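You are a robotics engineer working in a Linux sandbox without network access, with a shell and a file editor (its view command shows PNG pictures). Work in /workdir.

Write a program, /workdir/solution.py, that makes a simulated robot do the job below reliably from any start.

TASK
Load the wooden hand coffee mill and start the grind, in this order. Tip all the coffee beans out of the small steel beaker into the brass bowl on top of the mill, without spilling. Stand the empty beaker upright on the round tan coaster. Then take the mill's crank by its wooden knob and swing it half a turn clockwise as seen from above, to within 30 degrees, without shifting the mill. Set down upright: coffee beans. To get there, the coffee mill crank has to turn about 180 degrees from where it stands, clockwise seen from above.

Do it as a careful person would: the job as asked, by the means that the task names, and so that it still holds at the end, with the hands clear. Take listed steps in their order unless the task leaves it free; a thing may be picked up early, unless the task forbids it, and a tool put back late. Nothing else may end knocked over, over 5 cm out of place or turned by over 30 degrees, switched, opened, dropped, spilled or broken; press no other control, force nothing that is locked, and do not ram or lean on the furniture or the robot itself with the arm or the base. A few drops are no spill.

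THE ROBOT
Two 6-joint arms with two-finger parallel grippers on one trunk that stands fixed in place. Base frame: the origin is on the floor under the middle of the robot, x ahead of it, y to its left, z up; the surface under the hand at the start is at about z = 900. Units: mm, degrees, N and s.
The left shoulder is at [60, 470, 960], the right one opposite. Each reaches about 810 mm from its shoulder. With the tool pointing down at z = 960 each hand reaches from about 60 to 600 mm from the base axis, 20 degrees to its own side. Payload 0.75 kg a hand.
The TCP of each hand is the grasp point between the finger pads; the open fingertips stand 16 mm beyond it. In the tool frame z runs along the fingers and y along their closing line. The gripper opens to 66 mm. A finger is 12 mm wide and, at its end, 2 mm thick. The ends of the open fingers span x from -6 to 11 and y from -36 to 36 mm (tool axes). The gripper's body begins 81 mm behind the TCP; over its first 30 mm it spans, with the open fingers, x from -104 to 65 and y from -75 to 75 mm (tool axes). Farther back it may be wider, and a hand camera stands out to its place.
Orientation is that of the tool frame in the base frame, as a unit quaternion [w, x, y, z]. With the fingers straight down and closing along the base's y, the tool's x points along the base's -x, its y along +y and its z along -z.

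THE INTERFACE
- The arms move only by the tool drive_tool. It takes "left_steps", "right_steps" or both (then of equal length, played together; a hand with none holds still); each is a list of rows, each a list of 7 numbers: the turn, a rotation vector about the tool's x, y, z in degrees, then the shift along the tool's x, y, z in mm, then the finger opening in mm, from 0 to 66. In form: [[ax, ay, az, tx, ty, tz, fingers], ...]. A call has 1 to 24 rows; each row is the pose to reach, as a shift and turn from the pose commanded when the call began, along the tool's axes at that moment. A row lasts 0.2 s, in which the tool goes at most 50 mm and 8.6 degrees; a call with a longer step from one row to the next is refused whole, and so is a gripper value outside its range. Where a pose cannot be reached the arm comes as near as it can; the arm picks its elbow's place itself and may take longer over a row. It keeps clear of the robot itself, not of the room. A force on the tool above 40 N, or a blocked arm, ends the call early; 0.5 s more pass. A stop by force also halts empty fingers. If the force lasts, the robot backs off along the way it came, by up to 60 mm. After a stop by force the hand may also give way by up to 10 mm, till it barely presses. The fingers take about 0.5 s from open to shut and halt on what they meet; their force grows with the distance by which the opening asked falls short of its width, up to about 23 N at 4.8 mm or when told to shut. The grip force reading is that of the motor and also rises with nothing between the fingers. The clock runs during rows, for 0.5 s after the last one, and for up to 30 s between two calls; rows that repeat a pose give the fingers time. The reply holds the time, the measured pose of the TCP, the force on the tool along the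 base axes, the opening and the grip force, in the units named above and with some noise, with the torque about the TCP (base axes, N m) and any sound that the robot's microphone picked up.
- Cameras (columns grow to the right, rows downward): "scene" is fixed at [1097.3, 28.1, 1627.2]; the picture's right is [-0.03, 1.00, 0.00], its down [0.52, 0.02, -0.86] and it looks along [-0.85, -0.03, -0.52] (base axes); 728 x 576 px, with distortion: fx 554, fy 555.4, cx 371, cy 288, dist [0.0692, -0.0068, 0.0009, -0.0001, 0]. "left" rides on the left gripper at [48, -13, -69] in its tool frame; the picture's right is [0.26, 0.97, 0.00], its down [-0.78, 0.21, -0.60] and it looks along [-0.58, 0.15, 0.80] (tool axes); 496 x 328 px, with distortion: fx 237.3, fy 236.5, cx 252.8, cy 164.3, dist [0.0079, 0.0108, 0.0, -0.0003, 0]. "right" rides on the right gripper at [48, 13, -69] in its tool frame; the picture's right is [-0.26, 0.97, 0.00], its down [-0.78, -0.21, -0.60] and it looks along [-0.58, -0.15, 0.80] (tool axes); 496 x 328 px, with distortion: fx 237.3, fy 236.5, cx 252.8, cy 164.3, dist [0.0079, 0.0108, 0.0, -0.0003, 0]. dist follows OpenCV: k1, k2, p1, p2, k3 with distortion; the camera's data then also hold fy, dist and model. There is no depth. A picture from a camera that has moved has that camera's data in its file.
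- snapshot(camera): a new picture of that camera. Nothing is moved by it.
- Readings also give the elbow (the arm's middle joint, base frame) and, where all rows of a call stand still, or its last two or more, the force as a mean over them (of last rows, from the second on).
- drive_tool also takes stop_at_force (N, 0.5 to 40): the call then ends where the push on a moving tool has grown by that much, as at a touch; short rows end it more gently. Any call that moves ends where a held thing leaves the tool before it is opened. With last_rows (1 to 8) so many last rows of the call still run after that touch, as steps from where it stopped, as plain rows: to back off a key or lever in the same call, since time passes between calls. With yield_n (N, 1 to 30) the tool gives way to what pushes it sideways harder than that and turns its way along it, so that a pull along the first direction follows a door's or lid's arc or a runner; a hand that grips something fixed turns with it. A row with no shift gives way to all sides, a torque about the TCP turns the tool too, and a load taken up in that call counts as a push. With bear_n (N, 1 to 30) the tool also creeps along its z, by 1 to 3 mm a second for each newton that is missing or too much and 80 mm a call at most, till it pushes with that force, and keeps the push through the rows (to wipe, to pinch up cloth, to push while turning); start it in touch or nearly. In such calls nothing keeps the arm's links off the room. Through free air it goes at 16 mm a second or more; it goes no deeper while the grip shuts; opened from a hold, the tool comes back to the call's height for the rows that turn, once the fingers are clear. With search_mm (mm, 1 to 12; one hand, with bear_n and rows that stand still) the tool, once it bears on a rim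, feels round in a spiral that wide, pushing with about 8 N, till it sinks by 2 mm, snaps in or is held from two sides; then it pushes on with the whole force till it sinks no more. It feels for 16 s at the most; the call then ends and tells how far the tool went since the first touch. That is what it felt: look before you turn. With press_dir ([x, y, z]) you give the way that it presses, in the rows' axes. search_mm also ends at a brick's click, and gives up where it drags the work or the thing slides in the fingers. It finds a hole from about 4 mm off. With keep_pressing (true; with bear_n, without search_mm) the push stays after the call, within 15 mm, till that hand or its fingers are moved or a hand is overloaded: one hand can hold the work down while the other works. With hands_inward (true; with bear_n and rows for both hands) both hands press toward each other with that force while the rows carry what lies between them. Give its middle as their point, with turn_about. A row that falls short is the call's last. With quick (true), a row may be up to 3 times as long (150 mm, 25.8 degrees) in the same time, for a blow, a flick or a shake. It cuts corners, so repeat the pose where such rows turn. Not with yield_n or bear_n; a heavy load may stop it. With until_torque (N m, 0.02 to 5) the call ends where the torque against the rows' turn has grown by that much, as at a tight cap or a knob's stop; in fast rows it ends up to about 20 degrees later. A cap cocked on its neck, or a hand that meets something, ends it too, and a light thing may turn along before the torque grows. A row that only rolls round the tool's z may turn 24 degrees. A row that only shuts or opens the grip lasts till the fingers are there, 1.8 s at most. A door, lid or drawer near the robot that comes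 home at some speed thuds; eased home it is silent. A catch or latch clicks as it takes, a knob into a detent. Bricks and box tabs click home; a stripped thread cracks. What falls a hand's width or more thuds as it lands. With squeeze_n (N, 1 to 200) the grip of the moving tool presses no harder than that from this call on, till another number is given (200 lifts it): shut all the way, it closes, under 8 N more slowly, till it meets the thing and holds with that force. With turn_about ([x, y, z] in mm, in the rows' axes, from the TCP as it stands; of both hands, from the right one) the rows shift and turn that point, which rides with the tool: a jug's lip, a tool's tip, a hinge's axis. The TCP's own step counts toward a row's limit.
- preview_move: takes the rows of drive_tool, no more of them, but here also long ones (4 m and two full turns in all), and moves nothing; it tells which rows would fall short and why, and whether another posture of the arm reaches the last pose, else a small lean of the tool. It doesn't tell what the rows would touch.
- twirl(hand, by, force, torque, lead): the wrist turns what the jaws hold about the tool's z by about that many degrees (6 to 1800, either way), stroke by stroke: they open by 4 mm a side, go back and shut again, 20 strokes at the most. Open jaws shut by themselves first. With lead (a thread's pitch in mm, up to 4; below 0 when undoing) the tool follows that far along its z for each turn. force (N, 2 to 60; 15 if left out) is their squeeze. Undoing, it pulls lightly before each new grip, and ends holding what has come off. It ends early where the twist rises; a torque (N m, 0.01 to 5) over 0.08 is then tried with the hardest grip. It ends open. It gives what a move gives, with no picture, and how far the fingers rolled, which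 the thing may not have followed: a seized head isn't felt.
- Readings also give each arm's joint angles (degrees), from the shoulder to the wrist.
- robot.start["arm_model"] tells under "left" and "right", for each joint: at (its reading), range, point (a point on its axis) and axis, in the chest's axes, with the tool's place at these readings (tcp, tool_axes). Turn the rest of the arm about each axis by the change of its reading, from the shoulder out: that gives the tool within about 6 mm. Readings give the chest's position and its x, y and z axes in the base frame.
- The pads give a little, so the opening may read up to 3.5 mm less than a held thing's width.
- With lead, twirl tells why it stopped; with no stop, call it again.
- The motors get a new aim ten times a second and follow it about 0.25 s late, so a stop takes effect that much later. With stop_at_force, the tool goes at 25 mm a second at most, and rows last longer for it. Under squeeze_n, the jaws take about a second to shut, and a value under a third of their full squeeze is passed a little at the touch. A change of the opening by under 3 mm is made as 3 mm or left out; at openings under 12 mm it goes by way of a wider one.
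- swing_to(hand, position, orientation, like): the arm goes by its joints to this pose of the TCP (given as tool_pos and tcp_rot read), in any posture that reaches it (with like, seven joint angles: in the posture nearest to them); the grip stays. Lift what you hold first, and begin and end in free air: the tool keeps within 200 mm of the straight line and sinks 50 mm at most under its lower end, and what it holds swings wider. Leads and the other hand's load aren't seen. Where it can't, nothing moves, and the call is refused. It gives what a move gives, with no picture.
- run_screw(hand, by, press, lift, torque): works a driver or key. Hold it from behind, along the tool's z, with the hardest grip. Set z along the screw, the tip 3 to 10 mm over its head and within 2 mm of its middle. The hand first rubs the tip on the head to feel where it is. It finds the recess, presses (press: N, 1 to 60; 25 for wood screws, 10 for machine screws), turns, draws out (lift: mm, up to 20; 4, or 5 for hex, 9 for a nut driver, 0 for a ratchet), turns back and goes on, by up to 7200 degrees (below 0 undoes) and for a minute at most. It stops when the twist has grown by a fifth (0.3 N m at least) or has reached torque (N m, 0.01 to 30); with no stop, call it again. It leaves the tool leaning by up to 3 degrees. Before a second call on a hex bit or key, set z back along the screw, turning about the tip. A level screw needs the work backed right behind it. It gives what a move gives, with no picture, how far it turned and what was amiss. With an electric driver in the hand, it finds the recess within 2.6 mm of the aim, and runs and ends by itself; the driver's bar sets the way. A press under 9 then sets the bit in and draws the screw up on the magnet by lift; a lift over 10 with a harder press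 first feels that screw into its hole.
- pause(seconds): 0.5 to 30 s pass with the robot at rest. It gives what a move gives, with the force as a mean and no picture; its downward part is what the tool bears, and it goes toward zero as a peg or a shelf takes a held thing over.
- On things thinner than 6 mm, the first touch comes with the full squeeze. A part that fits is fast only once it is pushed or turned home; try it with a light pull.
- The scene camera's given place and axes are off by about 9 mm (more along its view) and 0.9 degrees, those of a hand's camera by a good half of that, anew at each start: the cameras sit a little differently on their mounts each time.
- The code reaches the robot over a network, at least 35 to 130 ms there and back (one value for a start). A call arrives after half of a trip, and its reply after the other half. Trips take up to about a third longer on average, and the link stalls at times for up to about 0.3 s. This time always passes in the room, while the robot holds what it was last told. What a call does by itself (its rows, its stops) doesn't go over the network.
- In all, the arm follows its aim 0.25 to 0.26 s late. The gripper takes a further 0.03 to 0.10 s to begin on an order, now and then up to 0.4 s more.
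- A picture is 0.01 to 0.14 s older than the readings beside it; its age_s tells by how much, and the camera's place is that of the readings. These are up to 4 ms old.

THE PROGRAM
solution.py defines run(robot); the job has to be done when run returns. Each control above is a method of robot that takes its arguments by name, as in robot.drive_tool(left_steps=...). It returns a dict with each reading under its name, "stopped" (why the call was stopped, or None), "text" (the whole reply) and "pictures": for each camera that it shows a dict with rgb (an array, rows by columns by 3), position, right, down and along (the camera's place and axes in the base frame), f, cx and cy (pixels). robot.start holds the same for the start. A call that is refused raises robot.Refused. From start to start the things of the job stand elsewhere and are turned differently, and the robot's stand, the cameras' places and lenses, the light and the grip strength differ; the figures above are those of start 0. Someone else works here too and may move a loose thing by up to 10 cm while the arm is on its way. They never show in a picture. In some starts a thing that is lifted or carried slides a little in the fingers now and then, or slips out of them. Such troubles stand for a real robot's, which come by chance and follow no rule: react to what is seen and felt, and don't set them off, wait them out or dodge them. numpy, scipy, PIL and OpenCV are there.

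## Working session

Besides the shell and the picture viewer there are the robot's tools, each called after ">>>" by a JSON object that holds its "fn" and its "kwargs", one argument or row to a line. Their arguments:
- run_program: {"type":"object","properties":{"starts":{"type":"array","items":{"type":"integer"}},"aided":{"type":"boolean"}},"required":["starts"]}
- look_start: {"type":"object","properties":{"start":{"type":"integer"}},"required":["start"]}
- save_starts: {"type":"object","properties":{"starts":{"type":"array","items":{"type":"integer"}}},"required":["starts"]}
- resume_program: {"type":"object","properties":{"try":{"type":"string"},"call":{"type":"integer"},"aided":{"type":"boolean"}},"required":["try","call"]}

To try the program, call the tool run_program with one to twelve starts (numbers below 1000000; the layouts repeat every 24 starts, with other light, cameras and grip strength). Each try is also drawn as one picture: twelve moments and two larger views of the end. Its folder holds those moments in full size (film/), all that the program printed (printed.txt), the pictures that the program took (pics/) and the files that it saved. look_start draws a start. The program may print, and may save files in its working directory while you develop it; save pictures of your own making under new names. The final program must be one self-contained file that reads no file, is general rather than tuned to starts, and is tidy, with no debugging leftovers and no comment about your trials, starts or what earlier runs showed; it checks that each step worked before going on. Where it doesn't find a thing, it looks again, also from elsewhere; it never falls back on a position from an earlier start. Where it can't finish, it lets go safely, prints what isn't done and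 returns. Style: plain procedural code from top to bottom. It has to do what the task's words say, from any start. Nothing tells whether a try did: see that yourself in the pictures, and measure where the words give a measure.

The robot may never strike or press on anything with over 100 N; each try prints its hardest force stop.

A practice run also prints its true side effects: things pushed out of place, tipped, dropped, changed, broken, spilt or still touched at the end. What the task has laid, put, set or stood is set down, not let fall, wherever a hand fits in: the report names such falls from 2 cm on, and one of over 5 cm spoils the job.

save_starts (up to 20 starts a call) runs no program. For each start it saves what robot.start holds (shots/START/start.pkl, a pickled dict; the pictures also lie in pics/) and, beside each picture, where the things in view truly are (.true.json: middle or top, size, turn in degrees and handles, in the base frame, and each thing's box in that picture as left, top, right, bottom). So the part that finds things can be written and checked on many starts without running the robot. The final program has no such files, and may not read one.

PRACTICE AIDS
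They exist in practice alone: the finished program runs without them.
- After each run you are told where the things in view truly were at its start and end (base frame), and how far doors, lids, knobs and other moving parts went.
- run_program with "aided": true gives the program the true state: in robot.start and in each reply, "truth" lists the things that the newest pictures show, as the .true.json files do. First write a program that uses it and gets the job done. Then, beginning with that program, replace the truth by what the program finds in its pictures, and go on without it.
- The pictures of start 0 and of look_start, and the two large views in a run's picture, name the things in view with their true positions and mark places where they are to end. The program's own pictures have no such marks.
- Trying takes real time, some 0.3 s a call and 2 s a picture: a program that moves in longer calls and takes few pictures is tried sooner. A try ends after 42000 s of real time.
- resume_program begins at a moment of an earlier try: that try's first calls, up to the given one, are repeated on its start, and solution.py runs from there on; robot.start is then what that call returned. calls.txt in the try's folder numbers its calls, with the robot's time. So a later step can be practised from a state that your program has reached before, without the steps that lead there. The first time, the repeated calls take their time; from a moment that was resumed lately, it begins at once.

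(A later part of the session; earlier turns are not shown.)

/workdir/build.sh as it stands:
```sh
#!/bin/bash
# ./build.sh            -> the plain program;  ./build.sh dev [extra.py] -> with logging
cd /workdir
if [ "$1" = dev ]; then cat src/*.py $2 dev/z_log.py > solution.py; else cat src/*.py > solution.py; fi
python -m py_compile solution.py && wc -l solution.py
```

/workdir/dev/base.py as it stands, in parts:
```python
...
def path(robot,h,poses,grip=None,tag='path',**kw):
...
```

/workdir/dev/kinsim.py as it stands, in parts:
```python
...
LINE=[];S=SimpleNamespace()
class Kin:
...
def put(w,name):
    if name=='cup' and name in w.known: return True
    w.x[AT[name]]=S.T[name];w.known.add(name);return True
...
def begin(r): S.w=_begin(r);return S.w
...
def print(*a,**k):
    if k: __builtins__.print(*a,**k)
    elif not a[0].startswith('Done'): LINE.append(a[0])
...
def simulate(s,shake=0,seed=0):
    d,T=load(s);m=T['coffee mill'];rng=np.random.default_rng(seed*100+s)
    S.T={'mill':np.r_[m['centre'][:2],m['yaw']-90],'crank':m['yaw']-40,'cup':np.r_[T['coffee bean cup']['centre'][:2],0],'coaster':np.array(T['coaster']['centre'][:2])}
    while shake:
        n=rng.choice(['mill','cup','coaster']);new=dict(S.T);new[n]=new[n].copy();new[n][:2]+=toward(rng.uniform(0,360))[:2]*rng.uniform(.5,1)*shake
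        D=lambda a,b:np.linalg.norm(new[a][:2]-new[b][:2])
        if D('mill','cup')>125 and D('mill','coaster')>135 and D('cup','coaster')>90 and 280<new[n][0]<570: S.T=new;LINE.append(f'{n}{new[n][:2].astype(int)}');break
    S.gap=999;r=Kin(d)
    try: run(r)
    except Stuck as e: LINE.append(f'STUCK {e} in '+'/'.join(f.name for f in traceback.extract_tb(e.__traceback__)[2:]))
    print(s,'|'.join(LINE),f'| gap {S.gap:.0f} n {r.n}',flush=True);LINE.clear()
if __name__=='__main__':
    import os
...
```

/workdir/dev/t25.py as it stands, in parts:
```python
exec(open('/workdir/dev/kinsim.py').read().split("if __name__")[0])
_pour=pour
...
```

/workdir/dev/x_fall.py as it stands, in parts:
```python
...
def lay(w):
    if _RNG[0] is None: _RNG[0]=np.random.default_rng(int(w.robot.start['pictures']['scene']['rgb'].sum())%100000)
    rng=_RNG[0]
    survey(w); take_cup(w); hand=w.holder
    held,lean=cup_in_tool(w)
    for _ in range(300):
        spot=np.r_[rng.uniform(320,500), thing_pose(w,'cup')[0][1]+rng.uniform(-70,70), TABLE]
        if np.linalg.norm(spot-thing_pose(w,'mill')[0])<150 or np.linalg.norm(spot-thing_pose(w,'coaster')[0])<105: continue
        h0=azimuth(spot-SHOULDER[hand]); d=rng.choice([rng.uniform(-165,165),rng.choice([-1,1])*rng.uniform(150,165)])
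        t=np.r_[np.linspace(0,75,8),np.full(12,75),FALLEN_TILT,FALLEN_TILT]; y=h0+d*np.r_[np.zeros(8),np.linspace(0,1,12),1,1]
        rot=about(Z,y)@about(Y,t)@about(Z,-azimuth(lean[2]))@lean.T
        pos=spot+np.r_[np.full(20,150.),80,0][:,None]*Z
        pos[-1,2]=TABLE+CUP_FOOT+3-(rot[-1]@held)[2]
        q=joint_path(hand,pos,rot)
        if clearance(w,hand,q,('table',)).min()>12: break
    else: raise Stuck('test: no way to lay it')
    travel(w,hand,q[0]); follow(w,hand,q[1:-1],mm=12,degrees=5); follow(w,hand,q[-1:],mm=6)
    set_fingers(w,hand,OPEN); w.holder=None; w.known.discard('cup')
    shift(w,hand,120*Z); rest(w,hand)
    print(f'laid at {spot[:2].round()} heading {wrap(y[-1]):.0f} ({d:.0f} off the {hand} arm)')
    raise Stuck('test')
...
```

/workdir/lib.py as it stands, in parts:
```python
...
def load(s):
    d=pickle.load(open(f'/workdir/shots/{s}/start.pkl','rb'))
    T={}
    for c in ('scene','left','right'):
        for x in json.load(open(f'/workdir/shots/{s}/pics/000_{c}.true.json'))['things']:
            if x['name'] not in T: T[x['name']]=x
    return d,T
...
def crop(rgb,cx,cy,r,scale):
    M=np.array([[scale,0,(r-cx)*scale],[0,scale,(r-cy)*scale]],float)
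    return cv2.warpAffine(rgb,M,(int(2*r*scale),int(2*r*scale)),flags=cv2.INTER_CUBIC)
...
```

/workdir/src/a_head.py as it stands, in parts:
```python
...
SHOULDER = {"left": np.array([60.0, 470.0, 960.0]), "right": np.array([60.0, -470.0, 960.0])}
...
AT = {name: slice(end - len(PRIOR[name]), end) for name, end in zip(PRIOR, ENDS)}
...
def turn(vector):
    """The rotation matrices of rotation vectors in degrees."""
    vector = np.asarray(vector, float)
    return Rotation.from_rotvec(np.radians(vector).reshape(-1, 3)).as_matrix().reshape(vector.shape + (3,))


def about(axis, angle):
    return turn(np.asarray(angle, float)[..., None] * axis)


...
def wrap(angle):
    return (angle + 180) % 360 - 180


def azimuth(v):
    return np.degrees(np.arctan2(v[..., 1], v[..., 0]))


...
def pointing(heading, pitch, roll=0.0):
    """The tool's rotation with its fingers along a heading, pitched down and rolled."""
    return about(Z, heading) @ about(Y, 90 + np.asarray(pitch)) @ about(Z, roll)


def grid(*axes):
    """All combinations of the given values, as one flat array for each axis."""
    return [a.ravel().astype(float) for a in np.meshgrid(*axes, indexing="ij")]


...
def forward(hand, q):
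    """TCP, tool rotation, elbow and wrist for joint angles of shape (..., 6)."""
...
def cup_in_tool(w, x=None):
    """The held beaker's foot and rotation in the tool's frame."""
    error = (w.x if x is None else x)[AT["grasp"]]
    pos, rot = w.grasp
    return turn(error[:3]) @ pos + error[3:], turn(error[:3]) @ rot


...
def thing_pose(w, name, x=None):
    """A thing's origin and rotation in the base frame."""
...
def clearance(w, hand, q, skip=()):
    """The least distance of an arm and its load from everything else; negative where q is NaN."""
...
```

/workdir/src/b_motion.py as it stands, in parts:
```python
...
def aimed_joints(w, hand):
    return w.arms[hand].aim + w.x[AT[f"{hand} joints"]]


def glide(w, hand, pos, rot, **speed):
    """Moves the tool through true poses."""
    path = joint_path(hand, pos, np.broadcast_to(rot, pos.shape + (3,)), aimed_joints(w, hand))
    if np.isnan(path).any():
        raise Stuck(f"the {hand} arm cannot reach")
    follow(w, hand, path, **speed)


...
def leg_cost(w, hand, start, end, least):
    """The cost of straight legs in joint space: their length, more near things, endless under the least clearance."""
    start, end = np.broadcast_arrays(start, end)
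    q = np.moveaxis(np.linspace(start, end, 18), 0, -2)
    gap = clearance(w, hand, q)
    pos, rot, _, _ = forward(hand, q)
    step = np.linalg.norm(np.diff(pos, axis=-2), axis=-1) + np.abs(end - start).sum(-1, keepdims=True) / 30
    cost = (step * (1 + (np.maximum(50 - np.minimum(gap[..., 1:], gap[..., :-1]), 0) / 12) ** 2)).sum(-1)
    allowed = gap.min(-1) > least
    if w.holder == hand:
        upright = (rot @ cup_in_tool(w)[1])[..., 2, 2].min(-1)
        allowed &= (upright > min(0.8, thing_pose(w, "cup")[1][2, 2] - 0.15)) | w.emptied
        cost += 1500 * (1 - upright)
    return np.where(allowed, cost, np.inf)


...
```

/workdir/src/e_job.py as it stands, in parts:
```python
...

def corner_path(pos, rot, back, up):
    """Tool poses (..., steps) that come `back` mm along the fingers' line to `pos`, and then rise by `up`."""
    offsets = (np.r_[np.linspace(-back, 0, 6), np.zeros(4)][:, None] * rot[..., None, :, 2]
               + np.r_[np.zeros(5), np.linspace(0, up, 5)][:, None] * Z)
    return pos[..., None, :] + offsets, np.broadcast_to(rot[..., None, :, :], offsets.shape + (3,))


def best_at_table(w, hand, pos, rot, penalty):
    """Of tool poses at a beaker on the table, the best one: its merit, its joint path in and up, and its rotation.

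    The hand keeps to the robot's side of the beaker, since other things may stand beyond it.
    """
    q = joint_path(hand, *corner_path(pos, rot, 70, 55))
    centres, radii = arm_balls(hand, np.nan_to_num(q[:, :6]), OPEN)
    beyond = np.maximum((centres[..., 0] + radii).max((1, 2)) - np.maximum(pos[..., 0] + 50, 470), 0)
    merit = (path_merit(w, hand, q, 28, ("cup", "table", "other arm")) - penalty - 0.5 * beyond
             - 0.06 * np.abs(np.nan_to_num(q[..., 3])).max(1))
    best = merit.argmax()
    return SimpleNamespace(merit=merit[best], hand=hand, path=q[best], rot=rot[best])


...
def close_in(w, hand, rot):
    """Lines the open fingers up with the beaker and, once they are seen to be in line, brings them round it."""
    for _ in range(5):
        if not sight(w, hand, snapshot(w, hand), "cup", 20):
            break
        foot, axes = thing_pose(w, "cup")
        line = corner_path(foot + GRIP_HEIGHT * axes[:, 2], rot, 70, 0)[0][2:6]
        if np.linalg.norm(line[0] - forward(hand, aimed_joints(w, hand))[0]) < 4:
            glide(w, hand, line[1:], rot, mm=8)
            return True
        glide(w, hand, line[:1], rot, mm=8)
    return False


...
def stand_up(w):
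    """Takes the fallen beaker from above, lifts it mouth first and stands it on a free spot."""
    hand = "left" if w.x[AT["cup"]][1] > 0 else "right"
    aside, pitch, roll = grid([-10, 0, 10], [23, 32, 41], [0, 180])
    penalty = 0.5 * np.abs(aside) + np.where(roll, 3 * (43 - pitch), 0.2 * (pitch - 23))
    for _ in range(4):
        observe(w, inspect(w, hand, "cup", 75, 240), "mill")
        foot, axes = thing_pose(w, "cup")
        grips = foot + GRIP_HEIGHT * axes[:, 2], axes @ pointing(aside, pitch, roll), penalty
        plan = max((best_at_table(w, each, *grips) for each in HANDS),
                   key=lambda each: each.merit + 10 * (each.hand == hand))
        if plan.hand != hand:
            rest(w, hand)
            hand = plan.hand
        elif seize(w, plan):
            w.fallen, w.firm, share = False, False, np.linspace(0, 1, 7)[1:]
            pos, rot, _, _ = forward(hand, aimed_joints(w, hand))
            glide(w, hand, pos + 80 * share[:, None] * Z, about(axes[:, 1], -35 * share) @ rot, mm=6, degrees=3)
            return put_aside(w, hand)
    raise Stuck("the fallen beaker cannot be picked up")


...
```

```bash
cd /workdir && W=190 ./lg 28 3 | sed -n '/lay/,$p' | tail -48; ./lg 28 122 'FAIL cup|adopt cup' | cut -c1-140 | awk '{print}' | grep -n 'tilt 87' | head -30
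```

```text
 FAIL cup q0.29 sh0.51 su0 at [ 374.6 -196.1 900.1] moved [0. 0. 0.] err [ 36.6 -16.1 13.6] tilt 0/87 
58 t89.7 rest/travel/swing l n0 pos[ 308.6 471.7 1160.6] q[ -1 -19 90 2 107 2] w66.0 g0.1
59 t91.7 look/travel/swing l n0 pos[ 380.1 91.2 1188. ] q[-40 16 50 -26 90 -77] w66.0 g0.1
 picture 13 left find_lost_cup/find/look
 FAIL cup q0.19 sh1.00 su0 at [ 374.6 -196.1 900.1] moved [0. 0. 0.] err [ 36.6 -16.1 13.6] tilt 0/87 
62 t95.1 rest/travel/swing l n0 pos[ 308.2 472. 1160.4] q[ -1 -19 90 2 107 2] w66.0 g0.0
63 t96.6 look/travel/swing r n0 pos[ 246.8 -396.3 1131.1] q[ 1 -38 112 21 94 -3] w65.8 g0.1
 picture 14 right find_lost_cup/find/look
 FAIL cup q0.25 sh1.00 su0 at [ 374.6 -196.1 900.1] moved [0. 0. 0.] err [ 36.6 -16.1 13.6] tilt 0/87 
66 t99.5 rest/travel/swing r n0 pos[ 298.2 -482.8 1158.6] q[ 0 -19 91 -4 110 -2] w65.8 g0.1
67 t101.3 look/travel/swing r n0 pos[ 324.2 -198.7 1138.4] q[44 -5 82 3 87 -8] w65.8 g0.0
 picture 15 right find_lost_cup/find/look
 FAIL cup q0.27 sh0.47 su0 at [ 374.6 -196.1 900.1] moved [0. 0. 0.] err [ 36.6 -16.1 13.6] tilt 0/87 
70 t104.6 rest/travel/swing r n0 pos[ 298.1 -481.8 1159.5] q[ 1 -19 91 -5 109 -2] w65.8 g0.1
71 t106.0 look/travel/swing l n0 pos[ 317.6 393.2 1149.5] q[-12 -27 101 -6 88 10] w66.0 g0.0
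 picture 16 left find_lost_cup/find/look
 FAIL cup q0.24 sh0.68 su0 at [ 374.6 -196.1 900.1] moved [0. 0. 0.] err [ 36.6 -16.1 13.6] tilt 0/87 
74 t108.8 rest/travel/swing l n0 pos[ 307.7 472.1 1160.9] q[ -1 -20 91 2 106 2] w66.0 g0.0
75 t110.5 look/travel/swing l n0 pos[ 313.2 350.3 1134.1] q[ 0 -20 104 -38 95 3] w66.0 g0.0
 picture 17 left find_lost_cup/find/look
 FAIL cup q0.21 sh0.95 su0 at [ 374.6 -196.1 900.1] moved [0. 0. 0.] err [ 36.6 -16.1 13.6] tilt 0/87 
78 t113.8 rest/travel/swing l n0 pos[ 307.4 472.3 1160.6] q[ -1 -20 90 2 107 2] w66.0 g0.0
79 t115.7 look/travel/swing l n0 pos[ 325.5 139.7 1151.2] q[-49 2 73 -5 86 7] w66.0 g0.1
 picture 18 left find_lost_cup/find/look
 FAIL cup q0.32 sh0.48 su0 at [ 374.6 -196.1 900.1] moved [0. 0. 0.] err [ 36.6 -16.1 13.6] tilt 0/87 
82 t119.0 rest/travel/swing l n0 pos[ 308.2 472.4 1160.5] q[ -1 -19 90 2 107 2] w66.0 g0.1
 picture 19 scene recover/find_lost_cup/find
 adopt cup q0.78 sh0.59 su1 at [ 376.6 -161.1 926.2] moved [44.5 34.9 0.1] err [-1.4 4.8 -0.3] tilt 87/87 
85 t125.6 look/travel/swing r n0 pos[ 320.7 -211.4 1087. ] q[ 44 8 75 2 106 -6] w65.8 g0.1
 picture 20 right stand_up/inspect/look
 poor cup q0.34 sh1.00 su2
 poor cup q0.51 sh1.00 su2
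 adopt cup q0.67 sh1.00 su4 at [ 377.5 -160.1 925.9] moved [ 1. 1. -0.2] err [-0.4 5.6 -0.5] tilt 87/87 
 adopt mill q0.72 sh0.51 su4 at [493.8 -22.1 900. ] moved [1.4 1.6 0. ] err [-1.2 5.9 0. ] -19.4
88 t131.8 seize/travel/swing r n0 pos[ 318.6 -190. 1047.7] q[ 55 -6 102 -16 69 -144] w65.8 g0.1
89 t132.8 seize/travel/swing r n0 pos[ 318.1 -188.9 998.6] q[ 55 -5 110 -17 60 -141] w65.8 g0.0
 picture 21 right stand_up/seize/close_in
 poor cup q0.55 sh0.87 su13
 poor cup q0.57 sh1.00 su5
 poor cup q0.53 sh1.00 su2
 adopt cup q0.93 sh0.79 su0 at [ 377.7 -160.4 926.3] moved [0.1 0.1 0. ] err [-0.3 5.4 -0.2] tilt 87/87 
92 t136.2 seize/close_in/glide r n4 pos[ 327. -184.5 970.6] q[ 54 -1 112 -18 55 -141] w65.8 g0.0
 picture 22 right stand_up/seize/close_in
 adopt cup q0.90 sh0.80 su0 at [ 377.6 -160.5 926.3] moved [-0.1 -0.1 0.1] err [-0.4 5.3 -0.2] tilt 87/87 
95 t139.9 seize/close_in/glide r n6 pos[ 339.9 -179.9 930.9] q[ 53 4 114 -19 48 -141] w65.8 g0.0
96 t141.5 stand_up/seize/set_fingers r n4 pos[ 340.2 -179.6 930.3] q[ 53 4 114 -19 47 -141] w54.3 g32.7
97 t145.8 recover/stand_up/glide r n18 pos[ 337.5 -184. 1008.6] q[ 45 18 77 2 100 -157] w54.3 g32.5
joints [ 1.4 0.1 0.2 -2. 2.1 -2. ] [-0.7 -0.3 0.3 4.2 -1.1 2. ] cpu 38
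17: FAIL cup q0.46 sh1.00 su0 at [ 351.4 -291.3 926.3] moved [0. 0. 0.] err [42.8 48.7 -0.1] tilt 87/87 
18: adopt cup q0.87 sh1.00 su0 at [ 352.1 -305. 926.1] moved [ 0.7 -13.7 -0.2] err [-5.9 -6.8 -0.4] tilt 87/87 
19: adopt cup q0.85 sh1.00 su1 at [ 350.4 -301.2 926.3] moved [-1.7 3.8 0.2] err [-7.6 -3. -0.2] tilt 87/87 
20: adopt cup q0.71 sh0.89 su0 at [ 352. -301.8 926.3] moved [ 1.6 -0.6 -0. ] err [-6. -3.6 -0.2] tilt 87/87 
21: adopt cup q0.75 sh0.94 su0 at [ 351.7 -301.3 926.3] moved [-0.2 0.5 0. ] err [-6.2 -3.1 -0.2] tilt 87/87 
49: adopt cup q0.80 sh1.00 su1 at [ 387. -228.7 926.1] moved [35. 43.9 0.3] err [-7.8 -0.8 -0.4] tilt 87/87 
50: adopt cup q0.72 sh1.00 su2 at [ 386.8 -228.9 926.2] moved [-0.1 -0.2 0.1] err [-7.9 -0.9 -0.3] tilt 87/87 
51: adopt cup q0.82 sh0.83 su4 at [ 387.5 -228.5 925.6] moved [ 0.6 0.4 -0.6] err [-7.3 -0.5 -0.9] tilt 87/87 
52: adopt cup q0.85 sh1.00 su1 at [ 387.6 -228.4 925.5] moved [ 0.1 0.1 -0.1] err [-7.2 -0.4 -1. ] tilt 87/87 
70: adopt cup q0.95 sh0.98 su0 at [ 343. -319.8 926.1] moved [-11.6 -46.5 0.1] err [-7.9 -1.4 0.6] tilt 87/87 
71: adopt cup q0.88 sh1.00 su0 at [ 342.8 -319.8 926.3] moved [-0.1 -0.1 0.2] err [-8.1 -1.5 0.9] tilt 87/87 
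72: adopt cup q0.84 sh0.85 su1 at [ 343.1 -319.8 926.2] moved [ 0.2 0. -0.2] err [-7.8 -1.4 0.7] tilt 87/87 
73: adopt cup q0.89 sh0.85 su0 at [ 343.1 -319.8 926.2] moved [ 0.1 -0. 0. ] err [-7.8 -1.4 0.7] tilt 87/87 
```

```bash
cd /workdir && python - <<'EOF'
def sub(path, old, new, n=1):
    s=open(path).read()
    assert s.count(old)==n, (path, old, s.count(old))
    open(path,'w').write(s.replace(old,new))
sub('src/b_motion.py','''        allowed &= (upright > min(0.8, thing_pose(w, "cup")[1][2, 2] - 0.15)) | w.emptied
''','''        allowed &= (upright > np.interp(thing_pose(w, "cup")[1][2, 2], [0.65, 0.9], [0.15, 0.8])) | w.emptied
''')
sub('dev/kinsim.py',"np.r_[T['coffee bean cup']['centre'][:2],0]","np.r_[T['coffee bean cup']['centre'][:2],0,0]")
EOF
cat > dev/kinfall.py <<'EOF'
"""stand_up with perfect arms, for many headings"""
import sys
src=open('/workdir/dev/kinsim.py').read().split("if __name__")[0]
exec(src)
_follow=follow
def follow(w,hand,path,**k):
    if w.holder==hand:
        q=np.concatenate([np.linspace(a,b,12) for a,b in zip([aimed_joints(w,hand),*path],path)])
        up=(forward(hand,q)[1]@cup_in_tool(w)[1])[:,2,2]
        if sys._getframe(1).f_code.co_name=='travel': S.up=min(S.up,up.min()); S.g=min(S.g,clearance(w,hand,q).min())
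    _follow(w,hand,path,**k)
_seize=seize
def seize(w,plan):
    ax=thing_pose(w,'cup')[1]; l=ax.T@plan.rot
    S.info=f"{plan.hand[0]} m{plan.merit:.0f} c{clearance(w,plan.hand,plan.path,('cup','table')).min():.0f} p{-np.degrees(np.arcsin(l[2,2])):.0f}{'F' if l[2,0]>0 else ''}"
    return _seize(w,plan)
bad=0;n=0
for s in range(int(sys.argv[1]),int(sys.argv[2])):
    d,T=load(s);m=T['coffee mill'];rng=np.random.default_rng(s);out=[]
    for k in range(8):
        c=np.array(T['coffee bean cup']['centre'][:2]); M=np.array(m['centre'][:2])
        while True:
            base=c if k<5 else np.array([370,rng.uniform(-200,250)])
            p=base+rng.uniform(-45,45,2)
            if np.linalg.norm(p-M)>125 and p[0]>280: break
        h=azimuth(np.r_[p,0]-SHOULDER['right' if p[1]<0 else 'left'])+(rng.uniform(0,360) if k%2 else rng.choice([0,180,180])+rng.normal()*12)
        S.T={'mill':np.r_[M,m['yaw']-90],'crank':m['yaw']-40,'cup':np.r_[p,0,h],'coaster':np.array(T['coaster']['centre'][:2])}
        S.gap=999;S.up=1;S.g=99;S.info='';r=Kin(d);w=begin(r);w.fallen=True
        for name in S.T: put(w,name)
        w.x[AT['bridge']]=180;n+=1
        try:
            stand_up(w); out.append(f'{S.info} u{S.up:.2f} g{S.g:.0f}')
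        except Stuck as e:
            bad+=1; out.append(f'**{S.info} {p.round()} h{wrap(h):.0f} d{np.linalg.norm(p-M):.0f} {e} '+'/'.join(f.name for f in traceback.extract_tb(e.__traceback__)[2:]))
        LINE.clear()
    print(s,' | '.join(out),flush=True)
print(bad,'of',n,flush=True)
EOF
export OMP_NUM_THREADS=1; (timeout 550 python dev/kinfall.py 0 12 > /tmp/k1 2>&1 & timeout 550 python dev/kinfall.py 12 24 > /tmp/k2 2>&1; wait); cat /tmp/k1 /tmp/k2 | cut -c1-520
```

```text
0 **r m-43 c-40 p23 [ 345. -185.] h46 d174 the beaker is out of the right hand's reach seize/seize | r m-5 c-4 p23 u0.62 g1 | **r m-72 c-54 p23 [ 354. -160.] h31 d152 the beaker is out of the right hand's reach seize/seize | r m-11 c21 p23 u0.62 g37 | **r m23 c86 p32 [ 291. -143.] h-132 d196 the right arm cannot reach glide | **r m-55 c-47 p23 [352.  37.] h-46 d154 the beaker is out of the right hand's reach seize/seize | **l m-26 c-13 p23 [360. 122.] h-60 d215 the beaker is out of the left hand's reach seize/seize
1 **r m-144 c-100 p23 [ 523. -151.] h19 d126 the beaker is out of the right hand's reach seize/seize | **r m-35 c16 p23 [ 505. -199.] h-31 d168 the beaker is out of the right hand's reach seize/seize | **r m-144 c-100 p23 [ 514. -188.] h35 d158 the beaker is out of the right hand's reach seize/seize | **r m-12 c-6 p23 [ 545. -189.] h149 d169 the right arm cannot reach glide | **r m-144 c-100 p23 [ 548. -210.] h29 d189 the beaker is out of the right hand's reach seize/seize | **r m-24 c-14 p23 [343. -40.] h-33 d137 
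2 r m27 c90 p23 u0.62 g53 | r m-18 c-10 p23 u0.62 g51 | **r m24 c114 p23 [ 360. -311.] h-159 d227 the right arm cannot reach glide | r m27 c91 p23 u0.62 g54 | **r m-36 c23 p23 [ 415. -298.] h32 d195 the beaker is out of the right hand's reach seize/seize | l m27 c86 p23 u0.62 g28 | **l m26 c55 p23 [405.  55.] h118 d176 the left arm cannot reach glide | l m-4 c126 p23 u0.62 g51
3 r m21 c37 p23 u0.62 g54 | **r m24 c123 p23 [ 338. -207.] h-144 d238 the right arm cannot reach glide | r m27 c97 p23 u0.62 g35 | r m27 c98 p23 u0.44 g50 | **r m22 c94 p32 [ 383. -180.] h-132 d189 the right arm cannot reach glide | **l m-144 c-100 p23 [388.  73.] h-50 d148 the beaker is out of the left hand's reach seize/seize | l m22 c147 p41F u0.62 g53 | **l m-146 c-100 p32 [367.  88.] h-40 d172 the beaker is out of the left hand's reach seize/seize
4 **r m25 c74 p23 [ 367. -222.] h-133 d174 the right arm cannot reach glide | r m19 c67 p23 u0.62 g41 | r m21 c91 p41F u0.62 g38 | r m27 c59 p23 u0.62 g44 | r m27 c27 p23 u0.62 g17 | l m27 c116 p23 u0.62 g40 | l m27 c102 p23 u0.43 g55 | l m-1 c47 p23 u0.61 g25
5 r m21 c91 p41F u0.62 g47 | r m27 c101 p23 u0.62 g44 | r m27 c168 p23 u0.62 g52 | r m27 c116 p23 u0.44 g55 | r m22 c79 p41F u0.62 g45 | **l m-67 c-13 p23 [349.  84.] h-30 d130 the beaker is out of the left hand's reach seize/seize | l m27 c70 p23 u0.42 g38 | r m9 c16 p23 u0.62 g53
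6 **r m20 c58 p23 [ 309. -346.] h-155 d315 the right arm cannot reach glide | r m27 c131 p23 u0.62 g41 | r m27 c73 p23 u0.62 g50 | r m28 c52 p23 u0.62 g49 | **r m26 c62 p23 [ 300. -321.] h-159 d297 the right arm cannot reach glide | r m5 c11 p41 u0.62 g21 | **r m-64 c-54 p23 [354.  57.] h-52 d154 the beaker is out of the right hand's reach seize/seize | l m-10 c5 p23 u0.61 g13
7 **r m25 c28 p23 [ 545. -245.] h-166 d171 the right arm cannot reach glide | **r m-146 c-100 p32 [ 516. -247.] h28 d164 the beaker is out of the right hand's reach seize/seize | **r m23 c42 p32 [ 563. -254.] h-164 d187 the right arm cannot reach glide | r m1 c10 p23 u0.62 g55 | **r m27 c54 p23 [ 529. -281.] h-174 d200 the right arm cannot reach glide | l m2 c151 p23 u0.62 g51 | r m22 c36 p41F u0.62 g7 | l m27 c64 p23 u0.49 g55
8 r m-8 c76 p23 u0.61 g46 | r m27 c125 p23 u0.62 g53 | r m-8 c119 p23 u0.62 g47 | r m27 c81 p23 u0.62 g53 | r m21 c88 p41F u0.62 g55 | **r m8 c17 p41F [379.  79.] h-83 d231 the right arm cannot reach glide | r m21 c57 p41F u0.62 g28 | l m3 c113 p23 u0.62 g55
9 **r m-144 c-100 p23 [ 525. -248.] h33 d256 the beaker is out of the right hand's reach seize/seize | **r m-146 c-100 p32 [ 511. -192.] h-19 d199 the beaker is out of the right hand's reach seize/seize | **r m25 c96 p23 [ 530. -272.] h-167 d280 the right arm cannot reach glide | **r m-146 c-100 p32 [ 491. -268.] h27 d275 the beaker is out of the right hand's reach seize/seize | **r m24 c64 p23 [ 522. -186.] h-156 d193 the right arm cannot reach glide | l m27 c42 p23 u0.62 g38 | l m22 c101 p41F u0.62 g55 | l m5 c11
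10 r m21 c147 p41F u0.62 g55 | r m15 c142 p23 u0.62 g37 | **r m21 c157 p41 [ 485. -344.] h-169 d286 the right arm cannot reach glide | r m27 c134 p23 u0.62 g52 | **r m-30 c37 p23 [ 477. -308.] h25 d253 the beaker is out of the right hand's reach seize/seize | l m21 c154 p23 u0.62 g53 | l m22 c145 p41F u0.62 g53 | r m27 c98 p23 u0.51 g47
11 **r m23 c119 p32 [ 429. -416.] h-178 d403 the right arm cannot reach glide | r m-13 c105 p23 u0.62 g42 | r m27 c164 p23 u0.62 g54 | r m19 c147 p23 u0.62 g37 | **r m25 c156 p23 [ 442. -449.] h-167 d434 the right arm cannot reach glide | **l m23 c108 p32 [343. 246.] h136 d290 the left arm cannot reach glide | l m25 c36 p23 u0.42 g25 | **r m27 c33 p23 [332. -40.] h-148 d139 the right arm cannot reach glide
40 of 96
12 r m28 c87 p23 u0.62 g51 | r m28 c57 p23 u0.62 g53 | **r m24 c69 p23 [ 312. -324.] h-157 d296 the right arm cannot reach glide | r m27 c105 p23 u0.62 g52 | r m20 c82 p41F u0.62 g40 | l m16 c95 p23 u0.62 g51 | **l m-25 c1 p23 [379. 147.] h-50 d195 the beaker is out of the left hand's reach seize/seize | l m22 c110 p41F u0.62 g54
13 **r m-144 c-100 p23 [ 542. -278.] h23 d216 the beaker is out of the right hand's reach seize/seize | r m20 c111 p23 u0.62 g38 | **r m23 c116 p32 [ 464. -273.] h-147 d214 the right arm cannot reach glide | **r m-27 c4 p23 [ 490. -282.] h53 d219 the beaker is out of the right hand's reach seize/seize | r m21 c101 p41F u0.62 g35 | r m-12 c-6 p41 u0.62 g12 | l m27 c109 p23 u0.44 g55 | l m28 c129 p23 u0.62 g54
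14 r m-0 c135 p23 u0.62 g52 | r m27 c164 p23 u0.62 g38 | **r m26 c102 p23 [ 349. -323.] h-164 d276 the right arm cannot reach glide | r m27 c151 p23 u0.62 g53 | **r m23 c72 p32 [ 351. -329.] h-160 d282 the right arm cannot reach glide | **l m26 c29 p23 [412.  74.] h118 d128 the left arm cannot reach glide | l m21 c137 p41F u0.62 g55 | **l m-22 c-6 p23 [413. 162.] h-69 d215 the beaker is out of the left hand's reach seize/seize
15 r m-5 c124 p23 u0.62 g46 | r m27 c162 p23 u0.62 g41 | r m27 c84 p23 u0.62 g52 | r m27 c138 p23 u0.62 g52 | r m21 c113 p41F u0.62 g55 | r m24 c36 p32 u0.62 g3 | l m22 c142 p41F u0.62 g55 | l m19 c91 p23 u0.62 g37
16 r m26 c100 p23 u0.62 g40 | r m3 c78 p23 u0.62 g44 | r m3 c41 p23 u0.62 g55 | r m27 c50 p23 u0.62 g44 | **r m23 c69 p32 [ 358. -144.] h-126 d176 the right arm cannot reach glide | **r m-47 c-14 p23 [ 361. -146.] h31 d177 the beaker is out of the right hand's reach seize/seize | r m21 c59 p41F u0.62 g16 | l m10 c14 p32 u0.62 g10
17 r m27 c107 p23 u0.62 g50 | r m27 c85 p23 u0.62 g52 | r m21 c107 p41F u0.62 g42 | r m28 c34 p23 u0.62 g52 | **r m22 c100 p32 [ 362. -253.] h-150 d196 the right arm cannot reach glide | l m10 c27 p23 u0.62 g49 | l m22 c58 p23 u0.62 g55 | l m27 c146 p23 u0.62 g42
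18 r m27 c140 p23 u0.42 g46 | r m27 c167 p23 u0.62 g37 | r m27 c83 p23 u0.62 g51 | r m27 c111 p23 u0.62 g52 | r m27 c141 p23 u0.62 g50 | **l m-51 c-5 p23 [381. 115.] h-2 d143 the beaker is out of the left hand's reach seize/seize | l m-0 c5 p23 u0.62 g42 | **r m-13 c-5 p23 [374.  64.] h-95 d127 the right arm cannot reach glide
19 **r m24 c187 p23 [ 362. -185.] h-144 d326 the right arm cannot reach glide | r m16 c179 p23 u0.62 g54 | r m11 c154 p23 u0.62 g53 | r m27 c215 p23 u0.45 g50 | r m27 c190 p23 u0.42 g43 | **l m-144 c-100 p23 [383.  36.] h-36 d137 the beaker is out of the left hand's reach seize/seize | r m21 c195 p41F u0.62 g55 | l m-12 c-6 p23 u0.62 g23
20 r m21 c57 p41F u0.62 g31 | **r m-51 c-28 p23 [ 482. -224.] h66 d188 the beaker is out of the right hand's reach seize/seize | **r m-144 c-100 p23 [ 485. -172.] h37 d141 the beaker is out of the right hand's reach seize/seize | **r m-148 c-100 p41 [ 472. -223.] h50 d192 the beaker is out of the right hand's reach seize/seize | r m27 c63 p23 u0.43 g47 | l m27 c85 p23 u0.53 g51 | **r m10 c30 p23 [367.  58.] h-52 d217 the right arm cannot reach glide | r m27 c112 p23 u0.59 g46
21 r m27 c29 p23 u0.62 g14 | **r m-28 c29 p23 [ 416. -305.] h10 d194 the beaker is out of the right hand's reach seize/seize | **r m24 c51 p23 [ 439. -297.] h-148 d182 the right arm cannot reach glide | **r m-21 c52 p23 [ 467. -296.] h-29 d178 the beaker is out of the right hand's reach seize/seize | **r m-32 c24 p23 [ 441. -295.] h12 d179 the beaker is out of the right hand's reach seize/seize | **r m-6 c-5 p23 [365. -33.] h-146 d135 the right arm cannot reach glide | **r m-51 c-46 p23 [ 348. -202.] h44 d147 the b
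22 r m28 c29 p23 u0.62 g46 | **r m25 c73 p23 [ 294. -290.] h-151 d274 the right arm cannot reach glide | r m27 c114 p23 u0.43 g40 | r m27 c81 p23 u0.62 g55 | r m28 c35 p23 u0.62 g49 | **r m-24 c-21 p23 [335.   4.] h-110 d144 the beaker is out of the right hand's reach seize/seize | **l m23 c105 p32 [363.  89.] h122 d186 the left arm cannot reach glide | l m0 c99 p23 u0.62 g54
23 **r m-45 c-25 p23 [ 329. -143.] h23 d175 the beaker is out of the right hand's reach seize/seize | r m22 c27 p41 u0.62 g37 | r m28 c38 p23 u0.62 g30 | r m28 c31 p23 u0.62 g30 | r m-14 c-13 p23 u0.62 g30 | **l m-148 c-100 p41 [381. 129.] h-40 d200 the beaker is out of the left hand's reach seize/seize | **l m24 c80 p23 [374. 126.] h125 d201 the left arm cannot reach glide | r m25 c88 p23 u0.62 g39
32 of 96
```

```bash
cd /workdir && python -c "
from PIL import Image
a=Image.open('runs/024_start105/film.png'); print(a.size)
b=Image.open('runs/021_start1/film.png')
o=Image.new('RGB',(1280,800))
o.paste(a.crop((0,600,1280,1000)),(0,0)); o.paste(b.crop((0,600,1280,1000)),(0,400)); o.save('/tmp/fallen.png')"
```

```text
(1280, 1000)
```

View /tmp/fallen.png

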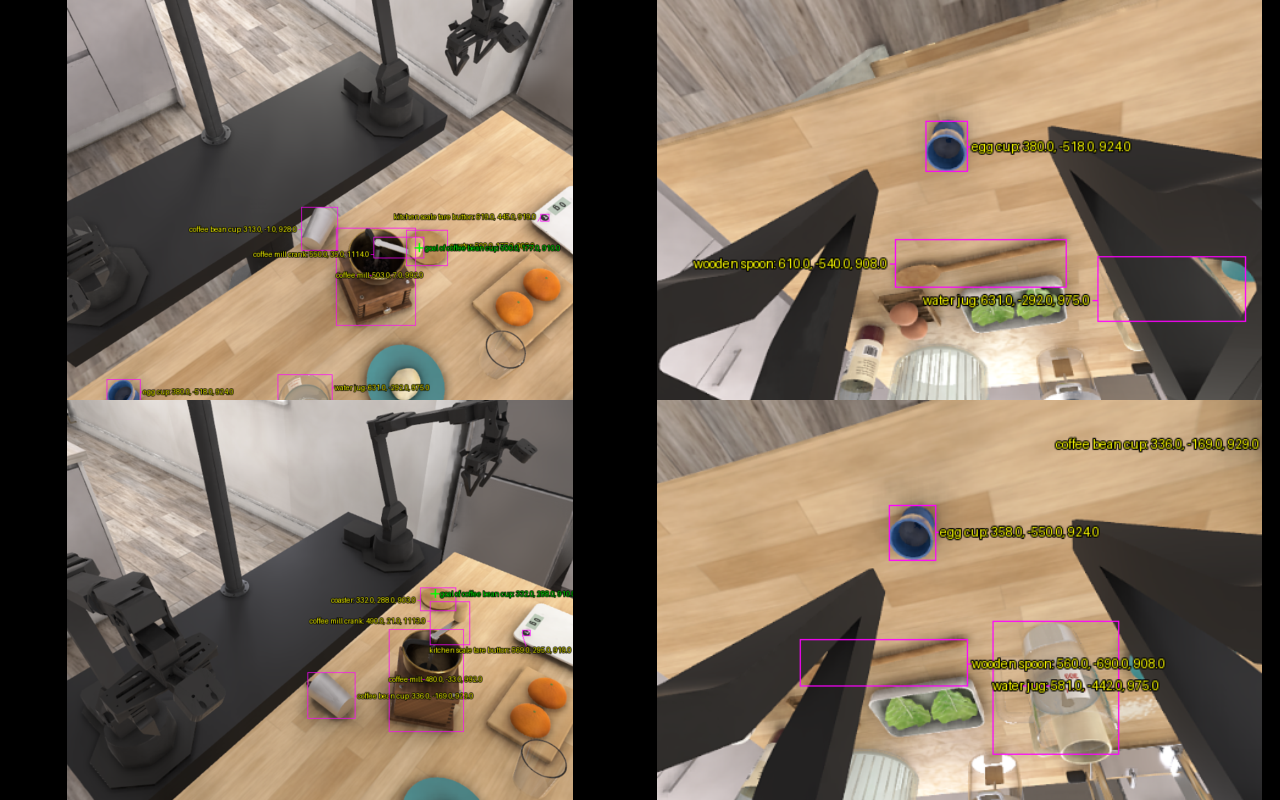

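```bash
cd /workdir && python - <<'EOF'
def sub(path, old, new, n=1):
    s=open(path).read()
    assert s.count(old)==n, (path, old, s.count(old))
    open(path,'w').write(s.replace(old,new))
E='src/e_job.py'
s=open(E).read()
a=s.index('def corner_path('); b=s.index('def best_at_table(')
s=s[:a]+'''def corner_path(pos, rot, tilt=0 * Z):
    """Tool poses (..., steps) that come along the fingers' line to `pos`, and then rise while they turn by `tilt`."""
    back, rise = np.r_[np.linspace(70, 0, 6), np.zeros(4)][:, None], np.r_[np.zeros(5), np.linspace(0, 1, 5)][:, None]
    rot = rot[..., None, :, :]
    return pos[..., None, :] - back * rot[..., 2] + 55 * rise * Z, turn(rise * tilt) @ rot


'''+s[b:]
open(E,'w').write(s)
sub(E,'def best_at_table(w, hand, pos, rot, penalty):','def best_at_table(w, hand, pos, rot, penalty, tilt=0 * Z):')
sub(E,'corner_path(pos, rot, 70, 55)','corner_path(pos, rot, tilt)')
sub(E,'axes[:, 2], rot, 70, 0)[0][2:6]','axes[:, 2], rot)[0][2:6]')
sub(E,'axes @ pointing(aside, pitch, roll), penalty\n','axes @ pointing(aside, pitch, roll), penalty, -35 * axes[:, 1]\n')
sub(E,'''            w.fallen, w.firm, share = False, False, np.linspace(0, 1, 7)[1:]
            pos, rot, _, _ = forward(hand, aimed_joints(w, hand))
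            glide(w, hand, pos + 80 * share[:, None] * Z, about(axes[:, 1], -35 * share) @ rot, mm=6, degrees=3)
''','''            w.fallen = w.firm = False
            follow(w, hand, plan.path[6:], mm=6, degrees=3)
''')
sub(E,'grid([-10, 0, 10], [23, 32, 41], [0, 180])','grid([-10, 0, 10], [20, 27, 34, 41], [0, 180])')
sub(E,'0.2 * (pitch - 23))\n    for _ in range(4)','0.3 * np.abs(pitch - 27))\n    for _ in range(4)')
k=open('dev/kinfall.py').read().replace("(rng.uniform(0,360) if k%2 else rng.choice([0,180,180])+rng.normal()*12)","(rng.uniform(70,290) if k%2 else 180+rng.normal()*15)")
open('dev/kinfall.py','w').write(k)
EOF
export OMP_NUM_THREADS=1; (timeout 560 python dev/kinfall.py 0 12 > /tmp/k1 2>&1 & timeout 560 python dev/kinfall.py 12 24 > /tmp/k2 2>&1; wait); cat /tmp/k1 /tmp/k2 | tr '|' '\n' | grep -E '\*\*| of |g-|g[0-9]$|g[0-9] |c-|u0\.[0-2]' | cut -c1-200; cat /tmp/k1 /tmp/k2 | tr '|' '\n' | grep -oE ' p[0-9]+F?' | sort | uniq -c
```

```text
 **l m-27 c-5 p20 [352.  37.] h20 d154 the beaker is out of the left hand's reach seize/seize 
1 **r m-29 c-2 p41F [ 523. -151.] h-141 d126 the beaker is out of the right hand's reach seize/seize 
 r m-19 c-4 p41F u0.62 g18 
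 r m19 c30 p41 u0.62 g7 
 l m13 c22 p41 u0.62 g1
2 of 96
 l m2 c10 p41F u0.62 g2 
 **l m-27 c-14 p20 [381. 115.] h50 d143 the beaker is out of the left hand's reach seize/seize 
 **l m-47 c-20 p41F [395.  10.] h118 d145 the beaker is out of the left hand's reach seize/seize
 r m11 c25 p41 u0.45 g1 
 r m-13 c-9 p34 u0.62 g8 
21 r m-10 c-3 p27 u0.62 g23 
 **r m-23 c-12 p41F [365. -33.] h-137 d135 the beaker is out of the right hand's reach seize/seize 
3 of 96
     11  p20
     99  p27
     16  p34
      7  p41
     59  p41F
```

```bash
cd /workdir && sed -i 's/d=rng.choice(\[rng.uniform(-165,165),rng.choice(\[-1,1\])\*rng.uniform(150,165)\])/d=rng.choice([-1,1])*(rng.uniform(158,170) if _LAID[0]!=2 else rng.uniform(40,165))/' dev/x_fall.py && grep -n 'd=rng' dev/x_fall.py && ./build.sh dev dev/x_fall.py
```

```text
12:        h0=azimuth(spot-SHOULDER[hand]); d=rng.choice([-1,1])*(rng.uniform(158,170) if _LAID[0]!=2 else rng.uniform(40,165))
1720 solution.py
```

>>> {"fn": "run_program", "kwargs": {
  "starts": [3,105,1,12],
  "aided": true
}}

```text
start 3: the program ran to its end; ended at 760 s after 484 calls; force stops 0; side effects: none; picture: runs/029_start3/film.png
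truly, at the start (base frame, mm): coffee bean cup middle [375.0, -201.0, 943.0], turned -18.0 degrees; coffee mill middle [495.0, -28.0, 992.0], turned 71.0 degrees; coaster middle [306.0, 115.0, 903.0], turned -41.0 degrees; coffee mill crank middle [542.0, 0.0, 1113.0], turned to 40.0 degrees (shut 0.0, open 360.0); egg cup middle [389.0, -600.0, 924.0], turned 90.0 degrees; water jug middle [581.0, -492.0, 975.0], turned -100.0 degrees; kitchen scale tare button middle [569.0, 245.0, 919.0], slid to -0.0 (shut 0.0, open 2.0)
truly, at the end (base frame, mm): coffee bean cup middle [306.0, 116.0, 950.0], turned -67.0 degrees; coffee mill middle [495.0, -28.0, 992.0], turned 71.0 degrees; coaster middle [306.0, 115.0, 904.0], turned -41.0 degrees; coffee mill crank middle [542.0, 0.0, 1114.0], turned to 40.0 degrees (shut 0.0, open 360.0); egg cup middle [389.0, -600.0, 924.0], turned 90.0 degrees; water jug middle [581.0, -492.0, 975.0], turned -100.0 degrees; kitchen scale tare button middle [569.0, 245.0, 919.0], slid to -0.0 (shut 0.0, open 2.0)
truly, parts that move: coffee mill crank turns from 0 (shut) to 360 (open) degrees: 40 at the start, 40 to 40 on the way, 40 at the end; kitchen scale tare button slides from 0 (shut) to 2 (open) mm: -0 at the start, -0 to -0 on the way, -0 at the end; soda maker button slides from 0 (shut) to 12 (open) mm: -0 at the start, -0 to -0 on the way, -0 at the end
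laid at [ 397. -142.] heading -149 (167 off the right arm)
Trouble while trying to tip the beans into the mill: test.
The beaker has fallen on its side; beans may have been spilt.
Trouble while trying to tip the beans into the mill: stopped in row 11 (right hand): the held thing left the tool; the commanded pose is now the measured one.
The beaker has fallen on its side; beans may have been spilt.
laid at [ 383. -202.] heading -97 (-136 off the right arm)
Trouble while trying to stand the beaker on the coaster: test.
The beaker has fallen on its side.
laid at [ 336. -230.] heading -153 (165 off the right arm)
Trouble while trying to stand the beaker on the coaster: test.
The beaker has fallen on its side.
Done: the beans are in the mill, the beaker stands on the coaster and the crank is turned.

start 105: the program ran to its end; ended at 1152 s after 798 calls; force stops 0; side effects: bean cup tipped; bean cup on the floor; picture: runs/029_start105/film.png
truly, at the start (base frame, mm): coffee bean cup middle [492.0, -229.0, 943.0], turned 179.0 degrees; coffee mill middle [503.0, 7.0, 992.0], turned 71.0 degrees; coaster middle [500.0, 177.0, 903.0], turned 128.0 degrees; coffee mill crank middle [550.0, 35.0, 1113.0], turned to 40.0 degrees (shut 0.0, open 360.0); egg cup middle [380.0, -518.0, 924.0], turned 90.0 degrees; kitchen scale tare button middle [619.0, 445.0, 919.0], slid to -0.0 (shut 0.0, open 2.0); wooden spoon middle [610.0, -540.0, 908.0], turned -87.0 degrees; water jug middle [631.0, -292.0, 975.0], turned -100.0 degrees
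truly, at the end (base frame, mm): coffee mill middle [503.0, 7.0, 992.0], turned 71.0 degrees; coaster middle [500.0, 177.0, 903.0], turned 128.0 degrees; coffee mill crank middle [550.0, 35.0, 1113.0], turned to 40.0 degrees (shut 0.0, open 360.0); egg cup middle [380.0, -518.0, 924.0], turned 90.0 degrees; kitchen scale tare button middle [619.0, 445.0, 919.0], slid to -0.0 (shut 0.0, open 2.0); wooden spoon middle [610.0, -540.0, 908.0], turned -87.0 degrees; water jug middle [631.0, -292.0, 975.0], turned -100.0 degrees
truly, parts that move: coffee mill crank turns from 0 (shut) to 360 (open) degrees: 40 at the start, 40 to 40 on the way, 40 at the end; kitchen scale tare button slides from 0 (shut) to 2 (open) mm: -0 at the start, -0 to -0 on the way, -0 at the end
laid at [ 367. -213.] heading -127 (-167 off the right arm)
Trouble while trying to tip the beans into the mill: test.
The beaker has fallen on its side; beans may have been spilt.
Trouble while trying to tip the beans into the mill: stopped in row 13 (right hand): the held thing left the tool; the commanded pose is now the measured one.
The beaker has fallen on its side; beans may have been spilt.
Trouble while trying to tip the beans into the mill: the cup is nowhere to be seen.
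The beaker has fallen on its side; beans may have been spilt.
Trouble while trying to stand the beaker on the coaster: the right arm cannot reach.
The beaker has fallen on its side.
Trouble while trying to stand the beaker on the coaster: the cup cannot be made out.
Trouble while trying to stand the beaker on the coaster: the cup cannot be made out.
Trouble while trying to stand the beaker on the coaster: the cup cannot be made out.
Trouble while trying to stand the beaker on the coaster: the cup cannot be made out.
Not done: stand the beaker on the coaster; swing the crank half a turn; check that the beaker is still in place.

start 1: the program ran to its end; ended at 694 s after 474 calls; force stops 0; side effects: none; picture: runs/029_start1/film.png
truly, at the start (base frame, mm): coffee bean cup middle [522.0, -192.0, 943.0], turned 81.0 degrees; coffee mill middle [480.0, -33.0, 992.0], turned 119.0 degrees; coaster middle [332.0, 288.0, 903.0], turned 89.0 degrees; coffee mill crank middle [490.0, 21.0, 1113.0], turned to 40.0 degrees (shut 0.0, open 360.0); egg cup middle [358.0, -550.0, 924.0], turned 90.0 degrees; water jug middle [581.0, -442.0, 975.0], turned -100.0 degrees; kitchen scale tare button middle [569.0, 295.0, 919.0], slid to -0.0 (shut 0.0, open 2.0); wooden spoon middle [560.0, -690.0, 908.0], turned -87.0 degrees; kitchen scale middle [655.0, 350.0, 909.0], turned -90.0 degrees
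truly, at the end (base frame, mm): coffee bean cup middle [335.0, 288.0, 950.0], turned -67.0 degrees; coffee mill middle [480.0, -33.0, 992.0], turned 119.0 degrees; coaster middle [332.0, 288.0, 904.0], turned 89.0 degrees; coffee mill crank middle [490.0, 21.0, 1114.0], turned to 40.0 degrees (shut 0.0, open 360.0); egg cup middle [358.0, -550.0, 924.0], turned 90.0 degrees; water jug middle [581.0, -442.0, 975.0], turned -100.0 degrees; kitchen scale tare button middle [569.0, 295.0, 919.0], slid to -0.0 (shut 0.0, open 2.0); wooden spoon middle [560.0, -690.0, 908.0], turned -87.0 degrees; kitchen scale middle [655.0, 350.0, 909.0], turned -90.0 degrees
truly, parts that move: coffee mill crank turns from 0 (shut) to 360 (open) degrees: 40 at the start, 40 to 40 on the way, 40 at the end; kitchen scale tare button slides from 0 (shut) to 2 (open) mm: -0 at the start, -0 to -0 on the way, -0 at the end; soda maker button slides from 0 (shut) to 12 (open) mm: -0 at the start, -0 to -0 on the way, -0 at the end
laid at [ 344. -231.] heading -128 (-168 off the right arm)
Trouble while trying to tip the beans into the mill: test.
The beaker has fallen on its side; beans may have been spilt.
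laid at [ 430. -210.] heading -100 (-135 off the right arm)
Trouble while trying to stand the beaker on the coaster: test.
The beaker has fallen on its side.
laid at [ 339. -255.] heading -128 (-166 off the right arm)
Trouble while trying to stand the beaker on the coaster: test.
The beaker has fallen on its side.
Done: the beans are in the mill, the beaker stands on the coaster and the crank is turned.

start 12: the program ran to its end; ended at 672 s after 450 calls; force stops 0; side effects: none; picture: runs/029_start12/film.png
truly, at the start (base frame, mm): coffee bean cup middle [278.0, -285.0, 943.0], turned -168.0 degrees; coffee mill middle [410.0, -45.0, 992.0], turned 99.0 degrees; coaster middle [312.0, 261.0, 903.0], turned 77.0 degrees; coffee mill crank middle [438.0, 2.0, 1113.0], turned to 40.0 degrees (shut 0.0, open 360.0); egg cup middle [270.0, -550.0, 924.0], turned 90.0 degrees; water jug middle [581.0, -442.0, 975.0], turned -100.0 degrees; kitchen scale tare button middle [569.0, 295.0, 919.0], slid to -0.0 (shut 0.0, open 2.0); wooden spoon middle [560.0, -690.0, 908.0], turned -87.0 degrees; kitchen scale middle [655.0, 350.0, 909.0], turned -90.0 degrees
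truly, at the end (base frame, mm): coffee bean cup middle [315.0, 263.0, 950.0], turned 172.0 degrees; coffee mill middle [410.0, -45.0, 992.0], turned 99.0 degrees; coaster middle [312.0, 261.0, 904.0], turned 77.0 degrees; coffee mill crank middle [438.0, 2.0, 1114.0], turned to 40.0 degrees (shut 0.0, open 360.0); egg cup middle [270.0, -550.0, 924.0], turned 90.0 degrees; water jug middle [581.0, -442.0, 975.0], turned -100.0 degrees; kitchen scale tare button middle [569.0, 295.0, 919.0], slid to -0.0 (shut 0.0, open 2.0); wooden spoon middle [560.0, -690.0, 908.0], turned -87.0 degrees
truly, parts that move: coffee mill crank turns from 0 (shut) to 360 (open) degrees: 40 at the start, 40 to 40 on the way, 40 at the end; kitchen scale tare button slides from 0 (shut) to 2 (open) mm: -0 at the start, -0 to -0 on the way, -0 at the end
laid at [ 391. -233.] heading -130 (-166 off the right arm)
Trouble while trying to tip the beans into the mill: test.
The beaker has fallen on its side; beans may have been spilt.
laid at [ 368. -224.] heading 127 (89 off the right arm)
Trouble while trying to stand the beaker on the coaster: test.
The beaker has fallen on its side.
laid at [ 346. -246.] heading -129 (-167 off the right arm)
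Trouble while trying to stand the beaker on the coaster: test.
The beaker has fallen on its side.
Done: the beans are in the mill, the beaker stands on the coaster and the crank is turned.
```

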